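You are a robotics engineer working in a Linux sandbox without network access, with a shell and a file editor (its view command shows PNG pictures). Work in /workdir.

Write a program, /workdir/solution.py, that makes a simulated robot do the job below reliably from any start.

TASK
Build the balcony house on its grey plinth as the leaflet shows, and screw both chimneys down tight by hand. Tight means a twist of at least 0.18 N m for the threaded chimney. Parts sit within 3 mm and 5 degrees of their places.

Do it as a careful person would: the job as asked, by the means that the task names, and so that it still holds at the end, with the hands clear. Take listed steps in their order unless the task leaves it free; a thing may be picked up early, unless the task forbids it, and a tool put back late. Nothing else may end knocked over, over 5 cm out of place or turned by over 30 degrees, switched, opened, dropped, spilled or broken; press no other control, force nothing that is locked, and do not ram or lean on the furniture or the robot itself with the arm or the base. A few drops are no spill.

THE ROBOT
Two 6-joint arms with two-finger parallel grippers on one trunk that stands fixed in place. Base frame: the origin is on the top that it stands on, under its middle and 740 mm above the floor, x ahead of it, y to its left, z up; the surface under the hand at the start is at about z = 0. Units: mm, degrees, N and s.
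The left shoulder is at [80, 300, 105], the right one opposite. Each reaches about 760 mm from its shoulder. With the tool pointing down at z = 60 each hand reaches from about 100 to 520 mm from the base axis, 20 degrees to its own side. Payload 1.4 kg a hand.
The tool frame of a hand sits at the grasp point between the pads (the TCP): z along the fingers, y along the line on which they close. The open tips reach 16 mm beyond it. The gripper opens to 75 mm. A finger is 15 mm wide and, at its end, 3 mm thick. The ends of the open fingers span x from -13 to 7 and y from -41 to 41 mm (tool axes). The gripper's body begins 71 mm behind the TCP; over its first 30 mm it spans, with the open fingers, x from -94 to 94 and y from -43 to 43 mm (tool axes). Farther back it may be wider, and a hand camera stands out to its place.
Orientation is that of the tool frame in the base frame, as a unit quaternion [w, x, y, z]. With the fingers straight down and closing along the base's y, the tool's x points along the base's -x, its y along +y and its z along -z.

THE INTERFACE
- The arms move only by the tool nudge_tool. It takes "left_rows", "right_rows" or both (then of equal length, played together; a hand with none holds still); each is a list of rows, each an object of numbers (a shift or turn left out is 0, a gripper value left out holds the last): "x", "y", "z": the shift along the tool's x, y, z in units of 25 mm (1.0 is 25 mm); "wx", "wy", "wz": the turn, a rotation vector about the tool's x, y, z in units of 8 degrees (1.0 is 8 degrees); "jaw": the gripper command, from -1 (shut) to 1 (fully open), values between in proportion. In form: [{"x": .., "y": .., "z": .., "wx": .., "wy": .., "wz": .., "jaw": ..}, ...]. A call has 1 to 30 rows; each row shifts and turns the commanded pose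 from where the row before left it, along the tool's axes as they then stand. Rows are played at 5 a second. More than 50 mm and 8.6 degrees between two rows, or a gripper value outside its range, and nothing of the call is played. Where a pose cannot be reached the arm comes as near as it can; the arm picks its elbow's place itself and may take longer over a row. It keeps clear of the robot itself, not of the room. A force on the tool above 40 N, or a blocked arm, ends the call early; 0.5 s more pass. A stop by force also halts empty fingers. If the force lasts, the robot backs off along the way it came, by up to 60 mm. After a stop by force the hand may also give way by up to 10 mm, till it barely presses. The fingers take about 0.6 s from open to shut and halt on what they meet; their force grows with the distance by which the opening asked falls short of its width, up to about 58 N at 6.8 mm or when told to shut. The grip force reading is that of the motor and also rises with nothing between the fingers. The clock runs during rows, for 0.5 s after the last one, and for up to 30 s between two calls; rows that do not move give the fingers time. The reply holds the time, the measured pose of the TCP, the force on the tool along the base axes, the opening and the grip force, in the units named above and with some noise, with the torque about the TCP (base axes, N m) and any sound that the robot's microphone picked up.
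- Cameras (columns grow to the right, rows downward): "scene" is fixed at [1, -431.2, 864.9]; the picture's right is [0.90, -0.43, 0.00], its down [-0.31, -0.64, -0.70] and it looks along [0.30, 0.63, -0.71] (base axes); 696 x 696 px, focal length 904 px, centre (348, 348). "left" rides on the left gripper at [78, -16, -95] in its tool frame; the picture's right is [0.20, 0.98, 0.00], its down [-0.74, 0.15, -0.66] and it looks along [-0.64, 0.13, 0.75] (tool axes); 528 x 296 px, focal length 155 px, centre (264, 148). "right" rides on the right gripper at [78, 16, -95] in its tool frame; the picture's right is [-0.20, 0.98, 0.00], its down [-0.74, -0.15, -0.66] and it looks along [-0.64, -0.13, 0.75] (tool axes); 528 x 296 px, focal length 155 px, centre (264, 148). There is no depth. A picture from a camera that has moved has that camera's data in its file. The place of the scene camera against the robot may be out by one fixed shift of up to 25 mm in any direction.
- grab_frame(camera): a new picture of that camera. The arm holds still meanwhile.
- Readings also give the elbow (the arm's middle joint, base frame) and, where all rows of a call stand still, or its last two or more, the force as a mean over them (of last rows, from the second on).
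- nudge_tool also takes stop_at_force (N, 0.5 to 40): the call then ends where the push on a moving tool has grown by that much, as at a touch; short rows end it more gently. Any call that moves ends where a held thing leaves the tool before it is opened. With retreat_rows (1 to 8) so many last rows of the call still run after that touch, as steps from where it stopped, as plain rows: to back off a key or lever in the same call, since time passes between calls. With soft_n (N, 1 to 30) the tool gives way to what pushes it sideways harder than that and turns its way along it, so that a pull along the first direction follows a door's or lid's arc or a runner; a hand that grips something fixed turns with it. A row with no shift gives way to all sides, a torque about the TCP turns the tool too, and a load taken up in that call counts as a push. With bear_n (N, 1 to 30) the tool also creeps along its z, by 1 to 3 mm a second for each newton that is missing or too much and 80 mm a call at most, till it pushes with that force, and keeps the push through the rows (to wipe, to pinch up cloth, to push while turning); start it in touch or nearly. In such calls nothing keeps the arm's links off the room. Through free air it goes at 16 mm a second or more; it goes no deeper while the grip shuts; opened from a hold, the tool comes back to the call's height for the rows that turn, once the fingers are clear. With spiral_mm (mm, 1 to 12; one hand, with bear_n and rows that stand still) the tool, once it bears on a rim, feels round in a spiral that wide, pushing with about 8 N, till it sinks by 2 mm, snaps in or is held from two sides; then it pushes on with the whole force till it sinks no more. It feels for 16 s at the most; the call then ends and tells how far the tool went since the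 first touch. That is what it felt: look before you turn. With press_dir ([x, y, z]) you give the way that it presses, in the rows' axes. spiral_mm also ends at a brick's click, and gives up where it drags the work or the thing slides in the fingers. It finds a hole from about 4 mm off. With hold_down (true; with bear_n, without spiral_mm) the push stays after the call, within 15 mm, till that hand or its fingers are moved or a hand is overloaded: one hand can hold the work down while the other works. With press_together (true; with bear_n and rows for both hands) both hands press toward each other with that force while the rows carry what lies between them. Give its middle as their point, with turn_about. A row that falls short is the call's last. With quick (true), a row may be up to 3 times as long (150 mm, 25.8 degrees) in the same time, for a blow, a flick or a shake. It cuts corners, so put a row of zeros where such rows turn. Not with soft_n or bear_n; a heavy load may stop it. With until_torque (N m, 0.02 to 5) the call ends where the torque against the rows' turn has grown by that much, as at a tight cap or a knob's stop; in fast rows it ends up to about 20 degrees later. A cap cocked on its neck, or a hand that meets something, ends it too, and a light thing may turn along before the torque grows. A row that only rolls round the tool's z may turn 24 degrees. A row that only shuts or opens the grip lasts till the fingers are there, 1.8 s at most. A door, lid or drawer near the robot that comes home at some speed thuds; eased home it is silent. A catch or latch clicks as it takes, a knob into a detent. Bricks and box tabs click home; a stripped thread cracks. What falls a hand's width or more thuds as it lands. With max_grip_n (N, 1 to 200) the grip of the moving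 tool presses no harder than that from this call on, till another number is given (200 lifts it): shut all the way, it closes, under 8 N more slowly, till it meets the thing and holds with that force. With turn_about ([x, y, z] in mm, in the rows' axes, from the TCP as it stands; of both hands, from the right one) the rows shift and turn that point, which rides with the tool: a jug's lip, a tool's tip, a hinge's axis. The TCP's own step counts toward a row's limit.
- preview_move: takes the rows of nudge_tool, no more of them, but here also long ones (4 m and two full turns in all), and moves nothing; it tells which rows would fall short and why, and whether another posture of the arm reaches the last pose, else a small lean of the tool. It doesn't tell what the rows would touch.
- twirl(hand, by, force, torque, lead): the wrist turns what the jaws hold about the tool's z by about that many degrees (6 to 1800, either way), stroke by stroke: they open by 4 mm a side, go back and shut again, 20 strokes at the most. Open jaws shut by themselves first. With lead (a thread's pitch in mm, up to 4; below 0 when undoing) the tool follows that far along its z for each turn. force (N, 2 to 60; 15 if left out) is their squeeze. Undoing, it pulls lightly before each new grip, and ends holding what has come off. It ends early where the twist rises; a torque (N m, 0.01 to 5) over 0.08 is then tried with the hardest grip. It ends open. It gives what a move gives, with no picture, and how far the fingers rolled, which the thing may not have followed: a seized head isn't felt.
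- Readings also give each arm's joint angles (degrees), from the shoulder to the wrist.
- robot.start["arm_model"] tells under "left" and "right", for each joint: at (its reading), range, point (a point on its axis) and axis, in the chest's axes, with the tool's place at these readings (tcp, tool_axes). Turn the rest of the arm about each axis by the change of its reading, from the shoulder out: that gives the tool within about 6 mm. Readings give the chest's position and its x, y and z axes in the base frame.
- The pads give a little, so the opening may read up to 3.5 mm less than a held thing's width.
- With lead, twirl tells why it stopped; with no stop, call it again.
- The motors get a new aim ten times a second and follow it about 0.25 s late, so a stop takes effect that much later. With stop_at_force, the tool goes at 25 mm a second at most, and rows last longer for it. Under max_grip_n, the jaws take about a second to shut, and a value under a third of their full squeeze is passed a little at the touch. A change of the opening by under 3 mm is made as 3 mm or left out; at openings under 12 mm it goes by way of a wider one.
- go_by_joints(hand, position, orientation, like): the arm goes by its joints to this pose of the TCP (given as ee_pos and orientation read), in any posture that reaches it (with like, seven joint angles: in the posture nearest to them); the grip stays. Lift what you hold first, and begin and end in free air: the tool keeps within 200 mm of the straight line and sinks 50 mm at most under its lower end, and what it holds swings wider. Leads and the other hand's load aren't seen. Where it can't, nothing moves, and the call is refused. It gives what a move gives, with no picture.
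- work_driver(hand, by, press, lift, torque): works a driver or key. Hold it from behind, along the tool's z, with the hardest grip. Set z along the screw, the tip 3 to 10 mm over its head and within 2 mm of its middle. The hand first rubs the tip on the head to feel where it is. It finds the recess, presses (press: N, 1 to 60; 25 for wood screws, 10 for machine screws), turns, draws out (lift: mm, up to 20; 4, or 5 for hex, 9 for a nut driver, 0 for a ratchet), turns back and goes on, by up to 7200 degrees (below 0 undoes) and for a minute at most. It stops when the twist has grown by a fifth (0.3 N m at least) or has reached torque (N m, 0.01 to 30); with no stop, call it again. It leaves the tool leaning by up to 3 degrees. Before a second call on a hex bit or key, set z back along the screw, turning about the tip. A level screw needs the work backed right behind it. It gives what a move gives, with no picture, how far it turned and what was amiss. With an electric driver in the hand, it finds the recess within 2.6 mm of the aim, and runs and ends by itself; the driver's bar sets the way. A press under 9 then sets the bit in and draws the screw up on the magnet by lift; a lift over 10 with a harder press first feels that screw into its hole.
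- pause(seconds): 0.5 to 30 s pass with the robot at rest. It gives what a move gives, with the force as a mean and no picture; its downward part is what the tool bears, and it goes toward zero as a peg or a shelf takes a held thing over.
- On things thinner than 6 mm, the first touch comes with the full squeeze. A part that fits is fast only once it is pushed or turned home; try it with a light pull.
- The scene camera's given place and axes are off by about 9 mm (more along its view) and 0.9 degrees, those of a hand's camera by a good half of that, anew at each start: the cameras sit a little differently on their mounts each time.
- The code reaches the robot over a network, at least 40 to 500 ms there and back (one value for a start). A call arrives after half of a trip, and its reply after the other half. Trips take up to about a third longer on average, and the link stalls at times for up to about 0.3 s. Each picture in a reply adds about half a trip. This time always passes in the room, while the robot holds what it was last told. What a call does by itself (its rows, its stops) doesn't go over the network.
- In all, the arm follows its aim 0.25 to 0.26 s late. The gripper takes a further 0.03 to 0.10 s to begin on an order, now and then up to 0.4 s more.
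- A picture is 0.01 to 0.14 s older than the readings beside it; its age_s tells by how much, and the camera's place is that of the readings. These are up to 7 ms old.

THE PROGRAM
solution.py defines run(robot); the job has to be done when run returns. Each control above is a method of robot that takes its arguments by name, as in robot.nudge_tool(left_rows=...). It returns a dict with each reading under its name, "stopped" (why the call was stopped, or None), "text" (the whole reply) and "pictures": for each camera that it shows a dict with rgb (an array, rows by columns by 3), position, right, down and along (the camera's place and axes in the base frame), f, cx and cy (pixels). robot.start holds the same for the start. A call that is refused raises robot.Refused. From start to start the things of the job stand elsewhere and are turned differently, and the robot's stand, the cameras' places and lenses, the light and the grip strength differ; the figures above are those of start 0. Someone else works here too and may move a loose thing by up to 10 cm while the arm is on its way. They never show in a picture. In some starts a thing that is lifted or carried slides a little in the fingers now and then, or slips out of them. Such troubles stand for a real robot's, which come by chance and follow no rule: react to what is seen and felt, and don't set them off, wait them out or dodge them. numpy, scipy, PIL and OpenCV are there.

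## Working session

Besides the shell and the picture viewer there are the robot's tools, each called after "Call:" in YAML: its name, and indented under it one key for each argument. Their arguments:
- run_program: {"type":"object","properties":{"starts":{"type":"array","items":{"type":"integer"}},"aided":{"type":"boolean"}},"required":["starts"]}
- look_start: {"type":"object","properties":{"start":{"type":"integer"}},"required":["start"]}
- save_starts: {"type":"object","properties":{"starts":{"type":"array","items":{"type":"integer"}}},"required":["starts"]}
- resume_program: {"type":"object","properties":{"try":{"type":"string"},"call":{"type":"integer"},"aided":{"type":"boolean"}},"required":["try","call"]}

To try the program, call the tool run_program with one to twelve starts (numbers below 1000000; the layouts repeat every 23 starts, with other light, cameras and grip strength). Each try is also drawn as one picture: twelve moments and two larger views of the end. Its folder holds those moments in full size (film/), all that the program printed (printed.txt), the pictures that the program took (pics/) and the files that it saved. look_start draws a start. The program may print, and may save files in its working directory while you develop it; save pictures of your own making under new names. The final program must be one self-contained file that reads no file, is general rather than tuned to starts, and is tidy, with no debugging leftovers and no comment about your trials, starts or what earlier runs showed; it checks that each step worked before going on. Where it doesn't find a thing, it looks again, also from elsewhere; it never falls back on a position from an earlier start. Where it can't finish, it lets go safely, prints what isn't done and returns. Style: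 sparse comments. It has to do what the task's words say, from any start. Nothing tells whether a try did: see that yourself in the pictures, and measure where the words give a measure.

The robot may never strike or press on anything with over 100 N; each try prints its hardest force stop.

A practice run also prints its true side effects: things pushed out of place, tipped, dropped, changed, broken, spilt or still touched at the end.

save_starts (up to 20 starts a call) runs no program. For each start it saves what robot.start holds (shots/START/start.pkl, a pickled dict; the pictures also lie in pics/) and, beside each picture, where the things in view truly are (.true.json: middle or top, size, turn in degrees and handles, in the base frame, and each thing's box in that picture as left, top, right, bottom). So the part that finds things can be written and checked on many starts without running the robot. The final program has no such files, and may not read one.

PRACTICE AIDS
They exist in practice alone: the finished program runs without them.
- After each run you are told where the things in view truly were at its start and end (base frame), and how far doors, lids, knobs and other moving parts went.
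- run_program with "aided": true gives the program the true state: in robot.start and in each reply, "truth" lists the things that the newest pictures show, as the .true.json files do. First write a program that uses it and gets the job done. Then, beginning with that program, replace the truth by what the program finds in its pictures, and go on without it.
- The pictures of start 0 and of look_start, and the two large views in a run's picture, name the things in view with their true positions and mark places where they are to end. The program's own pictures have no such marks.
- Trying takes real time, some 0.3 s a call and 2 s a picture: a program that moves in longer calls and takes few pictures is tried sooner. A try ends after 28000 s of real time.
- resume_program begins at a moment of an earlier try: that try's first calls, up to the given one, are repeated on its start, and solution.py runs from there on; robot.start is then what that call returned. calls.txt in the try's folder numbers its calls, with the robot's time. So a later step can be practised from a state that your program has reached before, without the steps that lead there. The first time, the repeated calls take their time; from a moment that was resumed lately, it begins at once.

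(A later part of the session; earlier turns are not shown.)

```bash
cd /workdir && cat cfg.json && wc -l src/*.py && cat runs/033_start120/log.txt | cut -c1-220 | head -300
```

```text
{"clock":4000,"corner":{"105":["gro","upp"],"111":["gro","upp"],"110":["gro"]},"plinth":["110","111"],"stop":{"105":4,"111":4,"110":1,"114":2}}
   158 src/arm.py
   353 src/find.py
   540 src/job.py
   158 src/kin.py
    82 src/parts.py
   576 src/plan.py
   305 src/see.py
   125 src/solid.py
   314 src/watch.py
  2611 total
     reading plinth [array([21.76,  0.83]), array([6.57, 0.25])]
     hunt plinth [384.71 205.45  16.  ] 2 0.83
     reading roof [array([0.87, 0.87])]
     hunt roof [400.43 628.51  18.  ] 2 0.87
     reading floor [array([18.34,  0.93]), array([7.09, 0.44])]
     hunt floor [352.91 407.4    8.9 ] 2 0.93
     reading door [array([0.74, 0.74])]
     hunt door [438.   -2.   31.4] 2 0.74
     reading shutter [array([0.86, 0.86])]
     hunt shutter [435.   55.   31.4] 2 0.86
     reading shutter [array([0.75, 0.75])]
     hunt shutter [432.  -62.   31.4] 2 0.75
     reading door rack [array([0.57, 0.57]), array([0.89, 0.89])]
     hunt door rack [368.43  23.98   8.9 ] 2 0.89
     reading leaflet [array([0.61, 0.61])]
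     hunt leaflet [705.9 305.5 132.5] 2 0.61
     hunt leaflet [223.05 438.7  132.5 ] 2 0.06
     hunt leaflet [239.7  455.35 132.5 ] 2 0.06
     reading upper storey [array([8.44, 0.69]), array([4.41, 0.25]), array([9.51, 0.81]), array([4.85, 0.29])]
     hunt upper storey [309.41 545.8   36.  ] 2 0.81
     reading ground storey [array([6.54, 0.48]), array([5.58, 0.42]), array([4.55, 0.32]), array([5.87, 0.42])]
     hunt ground storey [200.28 456.72  35.  ] 2 0.48
     reading ground storey [array([11.99,  0.87]), array([9.05, 0.68]), array([7.69, 0.54]), array([8.26, 0.61])]
     hunt ground storey [200.28 456.72  35.  ] 2 0.87
     reading handrail [array([10.41,  0.91]), array([6.52, 0.56]), array([6.89, 0.61])]
     hunt handrail [514.13 592.99   5.4 ] 2 0.91
     reading baluster [array([0.8, 0.8])]
     hunt baluster [270.  172.   19.7] 2 0.8
     reading baluster [array([0.8, 0.8])]
     hunt baluster [255.   55.   19.7] 2 0.8
     reading baluster [array([0.77, 0.77])]
     hunt baluster [492.   88.   19.7] 2 0.77
     reading baluster [array([0.75, 0.75])]
     hunt baluster [489.  352.   19.7] 2 0.75
     reading chimney [array([0.92, 0.92])]
     hunt chimney [183. 112.  15.] 2 0.92
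     reading chimney [array([0.92, 0.92])]
     hunt chimney [294.  88.  15.] 2 0.92
[7 12s cpu5] first sight 17 ['door rack']
     still moving [0.92 0.17]
[24 41s cpu5] mount left [-0.81 -4.83  0.3  -0.27 -0.22 -0.17] [  0.89 154.49]
[41 75s cpu6] mount right [-3.18  0.97 -5.69  0.12 -0.05 -0.12] [  0.89 139.28]
     shot left 13 [-6.36  1.4   7.85  0.35  0.42 -0.01] 0.87 389
     shot left 13 [-9.07 -4.22  0.49  0.23  0.35 -0.13] 0.85 630
     shot left 6 [ 0.13  0.31  0.32 -0.37  0.04 -0.09] 0.87 514
     shot left 6 [ 0.13  0.4   0.55 -0.21 -0.27 -0.11] 0.89 490
     shot left 6 [-0.1   0.84  0.73 -0.21 -0.07 -0.19] 0.89 480
     shot left 3 [-0.9   0.29  0.77 -0.16  0.06 -0.07] 0.86 410
     shot left 3 [-0.43  0.   -1.08 -0.12  0.07  0.08] 0.85 357
     shot left 3 [ 0.68 -0.71  0.15 -0.2  -0.21  0.03] 0.89 415
     shot right 13 [-0.9   5.43 10.14  0.42 -0.65 -1.28] 0.78 320
     shot right 13 [-12.35   7.58   7.11   1.56  -0.8   -2.67] 0.83 473
     shot right 6 [-1.39  0.02 -0.94  0.2   0.07  0.04] 0.81 351
     shot right 6 [ 0.31 -1.26 -0.24  0.13 -0.07 -0.09] 0.8 375
     shot right 6 [ 1.44  1.75 -0.88 -0.13 -0.14 -0.13] 0.82 374
     shot right 3 [ 0.43 -0.65 -0.45  0.2   0.02  0.16] 0.82 277
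     shot right 3 [ 0.99  0.52 -0.5   0.41 -0.14  0.02] 0.79 388
     shot right 3 [ 0.76  0.19  0.2   0.25 -0.09  0.08] 0.81 475
     reading plinth [array([31.94,  0.85]), array([11.8 ,  0.32])]
     reading floor [array([21.8 ,  0.92]), array([11.16,  0.49])]
     reading upper storey [array([11.06,  0.69]), array([6.54, 0.34]), array([13.23,  0.85]), array([7.37, 0.38])]
[41 75s cpu12] unsure upper storey [289.88 573.94  36.1 ]
     still moving [0.61 0.11]
     still moving [0.8  0.09]
     reading upper storey [array([12.68,  0.68]), array([8.04, 0.34]), array([15.59,  0.84]), array([8.77, 0.38])]
[49 99s cpu12] unsure upper storey [289.88 573.94  36.1 ]
     still moving [0.62 0.15]
     reading upper storey [array([13.29,  0.68]), array([8.46, 0.34]), array([16.49,  0.84]), array([9.17, 0.38])]
[55 112s cpu13] unsure upper storey [289.88 573.94  36.1 ]
     still moving [0.69 0.09]
     reading ground storey [array([19.27,  0.83]), array([10.38,  0.5 ]), array([11.7 ,  0.49]), array([9.7 , 0.44])]
     reading plinth [array([31.94,  0.85]), array([11.8 ,  0.32])]
     reading roof [array([0.85, 0.85])]
     reading floor [array([21.97,  0.88]), array([10.45,  0.44])]
     reading door [array([0.68, 0.68])]
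     reading shutter [array([0.79, 0.79])]
     reading shutter [array([0.75, 0.75])]
     reading peg rack [array([0.54, 0.54]), array([0.91, 0.91])]
     reading leaflet [array([0.58, 0.58])]
     reading upper storey [array([13.52,  0.66]), array([8.75, 0.35]), array([17.01,  0.82]), array([9.46, 0.39])]
     reading ground storey [array([19.27,  0.83]), array([10.38,  0.5 ]), array([11.7 ,  0.49]), array([9.7 , 0.44])]
     reading handrail [array([15.42,  0.91]), array([9.93, 0.56]), array([10.32,  0.65])]
     reading baluster [array([0.83, 0.83])]
     reading baluster [array([0.8, 0.8])]
     reading baluster [array([0.76, 0.76])]
     reading baluster [array([0.78, 0.78])]
     reading chimney [array([0.91, 0.91])]
     reading chimney [array([0.89, 0.89])]
[61 123s cpu17] reviewed 16 17 ['door rack']
     reading door rack [array([0.93, 0.93]), array([0., 0.])]
     hunt door rack [422.66 -30.25   8.9 ] 12 0.93
     reading door rack [array([0.93, 0.93]), array([0., 0.])]
[61 123s cpu18] hunted []
     shot right 2 [-0.75 -0.21 -0.13  0.04 -0.02  0.08] 0.82 541
     shot right 2 [-0.13 -1.04  0.38  0.14 -0.03 -0.  ] 0.83 344
     shot right 2 [ 0.03 -0.34  0.46 -0.05  0.11 -0.07] 0.82 428
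     still moving [0.73 0.14]
     still moving [0.72 0.06]
     still moving [0.83 0.16]
     shot left 2 [-0.11 -0.03 -0.28 -0.01  0.2   0.17] 0.87 295
     shot left 2 [ 0.06 -0.13  0.45  0.02  0.11 -0.01] 0.9 433
     shot left 2 [-0.25  0.14  0.22  0.27 -0.01 -0.02] 0.86 626
     shot left 2 [-0.82  0.57  0.77  0.24  0.08  0.01] 0.86 334
     shot left 2 [-0.   -0.52  0.37  0.08  0.02 -0.01] 0.86 418
     shot left 2 [ 0.58  0.17 -0.35  0.16 -0.29  0.02] 0.84 371
[88 194s cpu21] calibrated 25 [    0.87 13365.01] [] rms [0.12 0.18 0.13 0.07 0.04 0.03]
     left [ 0.25  0.3  -0.36 -0.6   0.06  0.65 -0.    0.04  0.12  0.35  0.95 -0.   -0.95 -4.68  0.42 -0.1  -0.13 -0.13 -1.65  0.44 -0.16 -0.02 -0.91 -0.    0.15]
     right [-0.19  1.01 -0.28  2.44 -0.15 -2.6  -0.    0.03  0.03  0.34  1.27 -0.   -3.4   1.24 -5.65  0.29  0.02 -0.17  7.    0.1  -1.37 -0.16 -1.32 -0.    0.16]
[88 194s cpu21] rest right 290.0
[88 194s cpu22] drag planned [ 8.85 39.16]
     still moving [0.62 0.17]
[92 207s cpu22] refind plinth [-1.78  0.69  0.18 -0.04  0.09  0.54] [0.82 0.77] [  0.81   1.   238.31]
[94 209s cpu22] refind plinth [ 0.94 -0.15 -0.08 -0.03 -0.03 -0.14] [0.84] [  0.84   0.97 238.45]
[96 211s cpu22] at grasp [ 0.08  0.16 -0.84  0.05 -0.06 -0.02] [0.16 0.28 0.8 ]
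[97 212s cpu22] shut 8.6 8.4 [-0.36  0.52 -0.1 ]
[98 216s cpu22] lag [-4.08  5.11  0.  ]
[100 219s cpu22] dragged [ 6.03  2.76 -2.79  0.28 -2.02 -1.47] 8.6
     still moving [0.68 0.04]
[105 221s cpu22] house [-0.42 -0.46  2.64 -0.39  2.07 -0.38] [0.61 0.84] [array([  0.85, 238.35]), array([  0.83, 196.72])]
[105 221s cpu23] LEG ground storey left [132.04 622.21] pinch [42.    1.65 54.  ] lean 14.0 [ 1.  30.4  0.   0. ]
[107 228s cpu23] refind ground storey [ 0.59 -0.07 -0.18 -0.06 -0.01  0.14] [0.89 0.85] [  0.89   0.88 139.58]
[109 229s cpu23] refind ground storey [ 0.02 -0.19  0.02 -0.02 -0.09 -0.09] [0.86] [  0.86   0.92 176.41]
[111 231s cpu23] at grasp [ 0.27  0.51  0.85 -0.16  0.19  0.04] [-0.49  0.14 -0.89]
[112 233s cpu23] shut 42.8 43.3 [-0.39  0.24 -1.19]
     hold try 0 0.83 194.3 [ 0.32 -0.14 -0.44  0.35 -0.16 -0.22]
[114 234s cpu23] hold ground storey [ 0.07 -0.14 -1.62  0.35 -0.16 -0.22] [4.02] [array([  0.83, 194.3 ])]
     still moving [0.67 0.1 ]
     hold try 0 0.81 196.56 [-0.02  0.    0.03  0.01 -0.05 -0.01]
[117 237s cpu23] hold ground storey [ 0.05 -0.14 -1.59  0.36 -0.21 -0.22] [3.94] [array([  0.81, 196.56])]
[119 240s cpu23] lower -2.5 [ 0.33 -0.99  3.3 ] [-0.43  0.19 -0.4 ] [ 0.4 -0.8  3.7]
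[123 243s cpu23] refind ground storey [ 0.49 -0.84  0.    0.   -0.07 -0.47] [0.86 0.82] [  0.86   0.88 138.1 ]
[123 243s cpu23] LEG ground storey left final pinch [-54.     1.65  40.  ] lean 56.0 [ 0.  16.2  0.   0. ]
     still moving [0.67 0.27]
[126 246s cpu23] refind ground storey [-0.32  0.08  0.12  0.03 -0.01 -0.03] [0.87 0.83] [ 0.87  0.73 96.19]
[128 247s cpu23] refind ground storey [ 0.19  0.29  0.11  0.11 -0.01 -0.05] [0.92] [  0.92   0.7  135.81]
[130 249s cpu23] at grasp [-0.19 -0.3   0.75  0.19 -0.09  0.21] [ 0.77  0.15 -0.26]
[131 251s cpu23] shut 42.8 43.3 [ 0.48 -0.15 -0.66]
     hold try 0 0.96 79.58 [-0.54 -0.14 -0.62 -0.01 -0.82  0.31]
[133 252s cpu24] hold ground storey [-0.9  -0.14 -1.26 -0.01 -0.82  0.31] [3.56] [array([ 0.96, 79.58])]
     still moving [0.6 0.2]
[137 258s cpu24] house [ 0.22  0.61  0.2   0.16 -0.04 -0.08] [0.82] [array([ 0.82, 95.44]), array([  0.82, 300.08])]
     hold try 0 0.91 80.46 [ 0.06 -0.06 -0.    0.08 -0.19  0.  ]
[137 258s cpu24] hold ground storey [-0.85 -0.03 -1.08 -0.52  0.14 -0.17] [3.38] [array([ 0.88, 80.47]), array([  0.81, 292.6 ])]
[144 263s cpu24] house [0.18 0.63 0.05 0.07 0.06 0.09] [0.81] [array([ 0.76, 68.96]), array([  0.81, 293.95])]
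     hold try 0 0.93 79.72 [-0.03 -0.11 -0.1   0.37 -0.99  0.36]
[144 263s cpu24] hold ground storey [-0.93 -0.03 -0.98 -0.38  0.04 -0.1 ] [3.44] [array([ 0.89, 80.45]), array([  0.81, 289.75])]
[150 269s cpu24] SETBACK the left arm fell short of its aim
[150 269s cpu24] vs truth chi -3,-1,0/22 | han 0,-2,-1/-0 | chi -2,-1,0/-22 | flo -1,-1,-0/-0 | roo -0,-1,0/-0 | pli -1,-2,-0/-0 | gro -1,-2,1/0 | bal -3,-0,-0 | upp -1,-1,0/-0 | bal -3,-1,-0 | shu -3,-2,-0/-0 | bal -1,-
     still moving [0.65 0.05]
     hold try 0 0.89 79.62 [ 0.02 -0.07 -0.18  0.26 -0.86  0.26]
[154 271s cpu24] hold ground storey [-0.91 -0.11 -1.16 -0.12 -0.82  0.16] [3.3] [array([ 0.89, 79.62])]
     hold try 0 0.93 70.62 [-0.04 -0.03 -0.03  0.16  0.04  0.07]
[156 277s cpu24] hold ground storey [-0.95 -0.13 -1.19  0.03 -0.78  0.23] [3.34] [array([ 0.93, 70.62])]
[159 281s cpu24] lower 21.5 [-1.26  1.42 -1.16] [ 0.12  0.54 -0.11] [ 0.4 -0.2 -1.6]
[160 282s cpu24] lower 9.5 [-1.44  1.57 -1.19] [0.1  0.63 0.19] [-0.5 -0.5 -1.7]
[161 283s cpu24] lower -2.5 [-0.31  3.79  4.05] [ 1.3  -0.26 -0.24] [0.5 0.3 1. ]
     still moving [0.93 0.08]
[166 287s cpu24] refind ground storey [ 1.8   4.05  0.21  0.03 -0.01  0.11] [0.88 0.83] [ 0.87  0.79 91.28]
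     still moving [0.81 0.1 ]
[172 300s cpu25] house [-1.76  0.12 -0.11 -0.16  0.05 -0.04] [0.66 0.7  0.61 0.6 ] [array([  0.44, 342.69]), array([  0.5 , 283.99]), array([  0.65, 121.46])]
[172 300s cpu25] LEG ground storey left final pinch [-54.     1.65  40.  ] lean 42.0 [ 0.   17.43  0.    0.  ]
[175 312s cpu25] refind ground storey [-0.82 -0.23 -0.12 -0.01 -0.05  0.01] [0.88 0.86] [  0.9    0.81 137.34]
     still moving [0.73 0.15]
[178 313s cpu25] refind ground storey [ 0.08  0.16 -0.01  0.02 -0.04 -0.01] [0.87] [  0.87   0.68 159.13]
[180 315s cpu25] at grasp [-0.37 -0.16 -0.69 -0.12 -0.18  0.07] [-0.74 -0.15  0.26]
[181 317s cpu25] shut 42.8 43.3 [-0.93 -0.64 -0.74]
     hold try 0 0.91 167.8 [ 0.62  0.1  -0.53  0.73 -0.01 -0.06]
[183 318s cpu25] hold ground storey [ 1.94  0.1  -0.33  0.73 -0.01 -0.06] [4.23] [array([  0.91, 167.8 ])]
[186 323s cpu25] house [ -0.85 -10.08   0.15   0.12  -0.13   3.26] [0.41 0.31 0.82] [array([0.78, 5.34]), array([  0.82, 318.84])]
     hold try 0 0.42 167.7 [0.14 0.37 1.07 0.01 0.45 0.88]
     hold try 0.5 0.5 158.96 [-12.09   0.2    4.48  -0.49   3.18   0.66]
     hold try 1 0.49 150.83 [-22.41  -0.17   0.47  -0.17 -15.98   0.5 ]
     hold try 2 0.83 149.96 [-23.69  -0.09  11.13  -0.39  -2.04   0.49]
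[186 323s cpu26] hold ground storey [-21.87   0.21  10.96   0.07  -1.93   0.03] [1.93 2.1  0.   3.12] [array([  0.84, 148.45]), array([  0.83, 307.59])]
[186 323s cpu26] SETBACK the ground storey has slid in the fingers, or its place has moved
[186 323s cpu26] vs truth chi -3,-1,0/22 | han 0,-2,-1/-0 | chi -2,-1,0/-22 | flo -1,-1,-0/-0 | roo -0,-1,0/-0 | pli -2,-2,-0/0 | gro -1,-2,0/0 | bal -3,-0,-0 | upp -1,-1,0/-0 | bal -3,-1,-0 | shu -3,-2,-0/-0 | bal -1,-1
     hold try 0 0.83 147.5 [-0.11  0.02  0.17 -0.11  0.08 -0.04]
[189 326s cpu26] hold ground storey [-21.99   0.23  11.12  -0.04  -1.85  -0.02] [3.71] [array([  0.83, 147.5 ])]
[189 326s cpu26] no low route
     hold try 0 0.85 155.71 [-0.02 -0.02 -0.34 -0.23 -0.06 -0.16]
[192 336s cpu26] hold ground storey [-22.     0.21  10.79  -0.27  -1.91  -0.18] [3.89] [array([  0.85, 155.71])]
[199 343s cpu26] lower 21.5 [ 2.72 -3.24 -6.3 ] [-1.99 -1.73  0.35] [ 0.8 -0.5 -1.1]
[200 344s cpu26] lower 9.5 [ 2.73 -1.99 -4.16] [-1.29 -1.36  0.05] [ 0.2  0.5 -0.8]
[201 345s cpu26] lower -2.5 [1.47 1.08 3.21] [ 0.19  0.06 -0.07] [-0.5 -1.5  2.3]
[205 349s cpu26] refind ground storey [-0.59 -1.3   0.07  0.   -0.04 -0.05] [0.88 0.84] [  0.88   0.93 128.2 ]
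[210 360s cpu26] house [-0.97  0.28 -0.3   0.02  0.07  0.08] [0.83] [array([  0.86, 238.86]), array([  0.83, 220.16]), array([  0.8 , 276.47])]
[210 360s cpu26] LEG ground storey left final pinch [-54.     1.65  40.  ] lean 42.0 [ 0.   18.52  0.    0.  ]
[213 368s cpu26] refind ground storey [ 0.39 -0.14  0.01 -0.02 -0.01  0.02] [0.88 0.85] [  0.89   0.92 143.04]
[215 370s cpu26] refind ground storey [ 0.   -0.16  0.02 -0.02 -0.03 -0.  ] [0.88] [  0.88   0.92 166.72]
[219 374s cpu27] at grasp [-0.65  0.33  0.98  0.23  0.13  0.12] [ 0.11  0.36 -1.16]
[220 376s cpu27] shut 42.8 43.3 [ 0.51  0.26 -1.16]
     hold try 0 0.89 172.95 [ 0.52 -0.02 -0.77  0.02 -0.2  -0.15]
[222 377s cpu27] hold ground storey [ 1.42 -0.02 -1.51  0.02 -0.2  -0.15] [4.18] [array([  0.89, 172.95])]
[222 377s cpu27] no low route
[223 379s cpu27] STOPPED stopped in row 4 (left hand): the held thing left the tool; the commanded pose is now the measured one
[223 379s cpu27] SETBACK the ground storey slipped out of the fingers
[223 379s cpu27] vs truth chi -3,-1,0/22 | han 0,-2,-1/-0 | chi -2,-1,0/-22 | flo -1,-1,-0/-0 | roo -0,-1,0/-0 | pli -2,-2,-0/0 | gro -39,32,126/1 | bal -3,-0,-0 | upp -1,-1,0/-0 | bal -3,-1,-0 | shu -3,-2,-0/-0 | bal -1
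     still moving [0.81 0.1 ]
[239 401s cpu27] house [-0.24  1.93  0.28  0.   -0.01  0.08] [0.85] [array([0., 0.]), array([ 0.91, 63.69]), array([0., 0.]), array([0., 0.]), array([0., 0.]), array([  0.83, 321.53])]
     reading ground storey [array([15.08,  0.81]), array([8.91, 0.36]), array([8.47, 0.39]), array([16.42,  0.76]), array([11.39,  0.59]), array([7.47, 0.31]), array([8.33, 0.38]), array([10.95,  0.5 ])]
     locate ground storey [0.96 0.95 0.9  0.89] [(0.81, array([109., 630.,  36.]))]
[239 401s cpu30] sighted ground storey 0.81 [109.18 630.39  35.51] [-0.   -0.01  1.  ]
     reading ground storey [array([21.67,  0.69]), array([8.72, 0.27]), array([9.73, 0.27]), array([19.53,  0.73]), array([14.11,  0.45]), array([8.32, 0.26]), array([7.73, 0.22]), array([13.95,  0.5 ])]
     reading ground storey [array([19.45,  0.73]), array([9.77, 0.27]), array([8.87, 0.28]), array([21.19,  0.68]), array([13.79,  0.49]), array([7.81, 0.22]), array([8.3 , 0.26]), array([14.06,  0.44])]
     locate ground storey [1.05 1.04 1.01 1.  ] [(0.69, array([109., 630.,  36.])), (0.68, array([109., 630.,  36.]))]
[248 422s cpu35] located ground storey 0.69 [108.76 630.24  35.02] [-0. -0. -1.] 0.0 0
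[248 422s cpu35] searched [ 70.15 661.93  25.  ] []
[248 422s cpu35] LEG ground storey left [123.8    1.22] pinch [42.    1.65 54.  ] lean 165.0 [ 3.  46.1  0.   1. ]
[251 435s cpu35] refind ground storey [-0.87  0.02 -0.1   0.03 -0.11  0.12] [0.88 0.84] [  0.88   0.76 188.38]
[253 436s cpu35] refind ground storey [ 0.   -0.05 -0.08  0.   -0.    0.03] [0.83] [  0.83   0.8  180.52]
[255 438s cpu35] at grasp [ 0.28  0.1  -1.09  0.11  0.39 -0.22] [ 0.31 -0.46  0.98]
[256 440s cpu35] shut 45.0 43.3 [ 0.42 -0.76  0.48]
     hold try 0 0.89 135.38 [ 0.11  0.39 -1.23  1.42  0.21 -0.79]
[258 441s cpu35] hold ground storey [-0.67  0.39 -0.56  1.42  0.21 -0.79] [3.9] [array([  0.89, 135.38])]
     still moving [2.   0.19]
     hold try 0 0.85 133.26 [ 0.64 -0.26  0.18 -0.07  2.25 -0.61]
[261 448s cpu36] hold ground storey [-0.03  0.12 -0.39  1.37  2.47 -1.37] [3.67] [array([  0.85, 133.26])]
[266 454s cpu36] lower -2.5 [-0.7   1.84  3.4 ] [0.1  0.04 0.02] [1.  0.6 2.3]
[270 457s cpu36] refind ground storey [ 2.09 -0.24 -0.12  0.04 -0.08 -0.37] [0.87 0.83] [  0.87   0.81 190.73]
[270 457s cpu36] LEG ground storey right [177.1  -40.81] pinch [-58.     1.65  16.  ] lean 150.0 [ 2.   33.59  0.    1.  ]
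     still moving [0.77 0.17]
[275 472s cpu36] refind ground storey [ 0.56  1.19 -0.15 -0.03  0.08 -0.19] [0.87 0.83] [  0.87   0.82 184.13]
[277 473s cpu36] refind ground storey [ 0.18 -0.18 -0.13  0.02 -0.03 -0.06] [0.82] [  0.82   0.74 204.08]
[280 476s cpu36] at grasp [-0.86 -0.27  2.32  0.73 -0.21  0.34] [-0.43  0.24 -2.44]
[281 478s cpu36] shut 42.8 43.3 [-0.18  0.52 -2.27]
     still moving [1.27 0.12]
     hold try 0 0.84 198.96 [ 0.18 -0.25 -0.45 -0.28  0.07  0.18]
[284 479s cpu37] hold ground storey [ 0.86 -0.25 -2.69 -0.28  0.07  0.18] [4.1] [array([  0.84, 198.96])]
     hold try 0 0.75 191.7 [-0.34  0.13  1.17  0.1  -3.02 -0.15]
[286 486s cpu37] hold ground storey [ 0.52 -0.11 -1.52 -0.18 -2.95  0.03] [3.61] [array([  0.75, 191.7 ])]
[290 490s cpu37] lower -2.5 [-0.15  1.3   3.73] [ 0.76 -0.16 -0.1 ] [ 0.6 -0.8  0.7]
[294 494s cpu37] refind ground storey [-0.12 -0.78  3.27 -0.36 -0.07  0.01] [0.87 0.83] [ 0.87  0.54 79.38]
[294 494s cpu37] LEG ground storey left final pinch [-54.     1.65  52.  ] lean 45.0 [ 0.   16.72  0.    1.  ]
     still moving [0.7  0.08]
[298 505s cpu37] refind ground storey [-0.01  0.03 -0.38 -0.11  0.12  0.  ] [0.83 0.79] [ 0.83  0.98 95.82]
[301 508s cpu37] refind ground storey [-0.08 -0.06 -0.03  0.09  0.03  0.05] [0.74] [  0.74   0.94 147.16]
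[305 511s cpu37] at grasp [-1.08 -0.06 -0.12 -0.01 -0.12  0.46] [-0.01 -0.68  0.85]
[306 513s cpu37] shut 42.8 43.3 [-0.39  0.27  1.15]
     hold try 0 0.68 154.98 [ 0.13  0.25 -0.68  0.13  0.16 -0.38]
     hold try 0.5 0.68 155.97 [ 0.14  0.32 -0.76 -0.11  0.06 -0.6 ]
[308 514s cpu37] hold ground storey [ 0.78  0.25  0.34  0.13  0.16 -0.38] [3.09 2.87] [array([  0.68, 155.97])]
[308 514s cpu37] no low route
[312 522s cpu37] house [ 0.36 -1.24  0.06  0.01 -0.02 -0.1 ] [0.82] [array([0.27, 1.62]), array([  0.83, 315.5 ])]
     hold try 0 0.78 149.16 [ 0.21 -0.08 -0.08 -0.21 -0.17  0.04]
[312 522s cpu38] hold ground storey [1.05 0.04 0.22 0.29 0.04 0.  ] [3.5] [array([  0.77, 150.94]), array([  0.64, 379.26])]
[320 529s cpu38] house [ 1.46 -0.57 -0.01  0.    0.01  0.01] [0.83] [array([ 0.89, 17.08]), array([  0.83, 307.13])]
     hold try 0 0.77 148.56 [-0.01  0.02 -0.05 -0.18  0.   -0.11]
[320 529s cpu38] hold ground storey [ 1.05  0.04  0.33  0.28  0.25 -0.  ] [3.45] [array([  0.77, 148.62]), array([  0.66, 333.01])]
[326 534s cpu38]    TRUE rel [ -1.82   1.24 192.3 ] -179.0 tilt 179 est [ -1.72   1.65 192.76] [0.2  0.9  0.41] plinth [389.0, 206.0, 106.0] -50.0
[327 536s cpu38] lower 182.3 [ 0.12  0.99 -2.74] [0.19 0.69 0.24] [ 1.3 -1.2 -3. ]
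[328 537s cpu38] lower 145.34 [-0.91  0.31 -1.16] [ 0.25  0.38 -0.01] [ 1.2  0.3 -2.1]
[329 539s cpu38] lower 108.38 [-1.25  0.53 -2.5 ] [0.07 0.35 0.07] [ 0.3  1.1 -2.2]
[330 540s cpu38] lower 71.42 [-0.53  0.67 -2.74] [-0.06  0.64  0.27] [-0.1  1.  -0.5]
[331 542s cpu38] lower 34.46 [-0.9  -0.04 -2.48] [-0.04  0.44 -0.04] [ 0.5  0.  -1.3]
[332 543s cpu38] lower -2.5 [ 0.56 -0.57  3.84] [-0.13 -0.5  -0.27] [-2.   2.5  2.8]
[333 544s cpu38]    TRUE rel [0.85 0.71 1.3 ] 179.0 tilt 179 est [0.54 0.36 2.05] [ 0.35 -0.39 -0.15] plinth [389.0, 206.0, 106.0] -49.0
[337 546s cpu38] house [-0.43  0.13 -0.11  0.04  0.02  0.16] [0.8] [array([  0.81, 185.9 ]), array([  0.8 , 223.16])]
[337 546s cpu41] gauge ground storey [ 0.4   0.75  0.83  0.18 -0.04 -0.19] 0.6 [(0.6, 0.8), (0.6, 0.8), (0.61, 0.9), (0.34, 11.0)] [  0.15   0.15 410.96]
[337 546s cpu41]    TRUE rel [0.85 0.71 0.3 ] 179.0 tilt 180 est [0.38 0.64 0.83] [ 0.18 -0.04 -0.19] plinth [389.0, 206.0, 106.0] -49.0
[337 546s cpu41] LEG door left final pinch [ 0.  0. 56.] lean 56.0 [ 0.   16.29  0.    0.  ]
     still moving [0.62 0.21]
[340 556s cpu41] refind door [ 0.48  0.99 -0.11  0.05  0.01  0.57] [0.85 0.8 ] [ 0.84  0.97 84.05]
[342 558s cpu41] refind door [-0.15  0.07  0.02  0.    0.02 -0.19] [0.82] [  0.82   0.92 107.19]
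[344 559s cpu41] at grasp [ 0.61  0.93  0.09 -0.37 -0.01 -0.09] [-0.27  0.93 -0.56]
[345 560s cpu41] shut 34.9 36 [ 0.1   0.04 -0.36]
[346 562s cpu41] STOPPED stopped in row 3 (left hand): the held thing left the tool; the commanded pose is now the measured one
[346 562s cpu41] SETBACK the door slipped out of the fingers
[346 562s cpu41] vs truth chi -3,-1,0/22 | han 0,-2,-1/-0 | chi -2,-1,0/-22 | flo -1,-1,-0/-0 | roo -0,-1,0/-0 | pli -2,-1,-0/-1 | bal -3,-0,-0 | upp -1,-1,0/-0 | bal -3,-1,-0 | shu -3,-2,-0/-0 | bal -1,-1,-0 | bal 215,-
[363 601s cpu43] house [-0.31 -0.9  -0.37  0.06  0.07  0.05] [0.68 0.68 0.68 0.68 0.68 0.54 0.68] [array([ 0.8 , 73.59]), array([  0.71, 289.84]), array([  0.7 , 139.98]), array([  0.66, 176.94]), array([  0.42, 150.05])
     reading door [array([11.09,  0.75]), array([9.87, 0.73])]
     reading door [array([10.77,  0.72]), array([9.34, 0.69])]
     locate door [0.85 0.84 0.83 0.79] [(0.75, array([426.,  -6.,  37.])), (0.72, array([426.,  -6.,  38.]))]
[363 601s cpu45] sighted door 0.75 [426.32  -6.36  37.49] [-0.  0.  1.]
     reading door [array([13.61,  0.7 ]), array([11.49,  0.65])]
     reading door [array([13.6,  0.7]), array([11.58,  0.66])]
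     locate door [0.94 0.93 0.91 0.89] [(0.7, array([427.,  -6.,  37.])), (0.7, array([426.,  -6.,  37.]))]
[371 624s cpu47] located door 0.7 [426.55  -5.75  37.4 ] [-0. -0.  1.] 6.0 0
[371 624s cpu47] searched [425.63  -6.34  25.  ] []
[371 624s cpu47] LEG door left final pinch [ 0.  0. 56.] lean 56.0 [ 0.   17.82  0.    0.  ]
[374 638s cpu47] refind door [ 0.35 -0.8   0.13 -0.05  0.02 -0.21] [0.82 0.8 ] [  0.84   0.96 100.51]
[376 640s cpu47] refind door [ 0.11 -0.06 -0.05 -0.02  0.01 -0.38] [0.81] [  0.81   0.92 108.18]
[378 641s cpu47] at grasp [-1.07 -0.4  -0.14 -0.16 -0.03  0.25] [ 0.49 -0.4   0.96]
[379 642s cpu47] shut 34.9 36 [ 0.75 -0.56 -0.12]
     hold try 0 0.83 126.61 [-0.49 -0.07  0.12 -0.17 -2.18 -0.15]
[381 644s cpu47] hold door [-0.13 -0.07 -0.57 -0.17 -2.18 -0.15] [3.56] [array([  0.83, 126.61])]
     still moving [0.91 0.2 ]
[385 647s cpu47] house [ 0.18  0.46  0.61 -0.04 -0.   -0.08] [0.75] [array([  0.75, 318.21]), array([  0.76, 245.33])]
     hold try 0 0.87 126.59 [ 0.27 -0.   -0.39 -0.2  -0.67 -0.09]
[385 647s cpu47] hold door [ 0.15 -0.07 -0.94 -0.36 -2.85 -0.25] [3.7] [array([  0.87, 126.79]), array([0., 0.])]
[389 650s cpu48] house [ 0.2  -0.19 -0.11  0.06  0.    0.04] [0.73] [array([  0.71, 385.24]), array([  0.76, 235.45])]
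     hold try 0 0.85 126.79 [ 0.14 -0.01 -0.16 -0.13 -0.15  0.02]
[389 650s cpu48] hold door [ 0.3  -0.09 -1.1  -0.49 -3.   -0.23] [3.63] [array([  0.85, 126.93]), array([0., 0.])]
[395 656s cpu48]    TRUE rel [-0.56  0.37 67.25] -1.0 tilt 3 est [-0.79  0.11 67.62]  plinth [389.0, 206.0, 106.0] -49.0
[396 657s cpu48] lower 55.3 [2.75 0.77 9.64] [ 1.34 -1.5   0.1 ] [-1.3 -1.7  6.2]
     still moving [1.52 0.18]
[401 659s cpu48] house [-0.01 -0.    0.14 -0.01  0.02  0.04] [0.73] [array([  0.7 , 377.52]), array([  0.76, 238.03])]
     hold try 0 0.86 126.93 [ 0.04 -0.03 -0.05 -0.06 -0.15  0.02]
[401 659s cpu48] hold door [ 0.35 -0.12 -1.16 -0.55 -3.16 -0.21] [3.69] [array([  0.86, 127.07]), array([0., 0.])]
[406 665s cpu48]    TRUE rel [ 0.85  0.47 67.25] -1.0 tilt 3 est [ 0.12 -0.03 67.67]  plinth [389.0, 206.0, 106.0] -49.0
[407 666s cpu48] lower 55.3 [ 1.3   1.6  10.09] [ 0.43 -1.39  0.45] [-1.7 -0.7  4.7]
```

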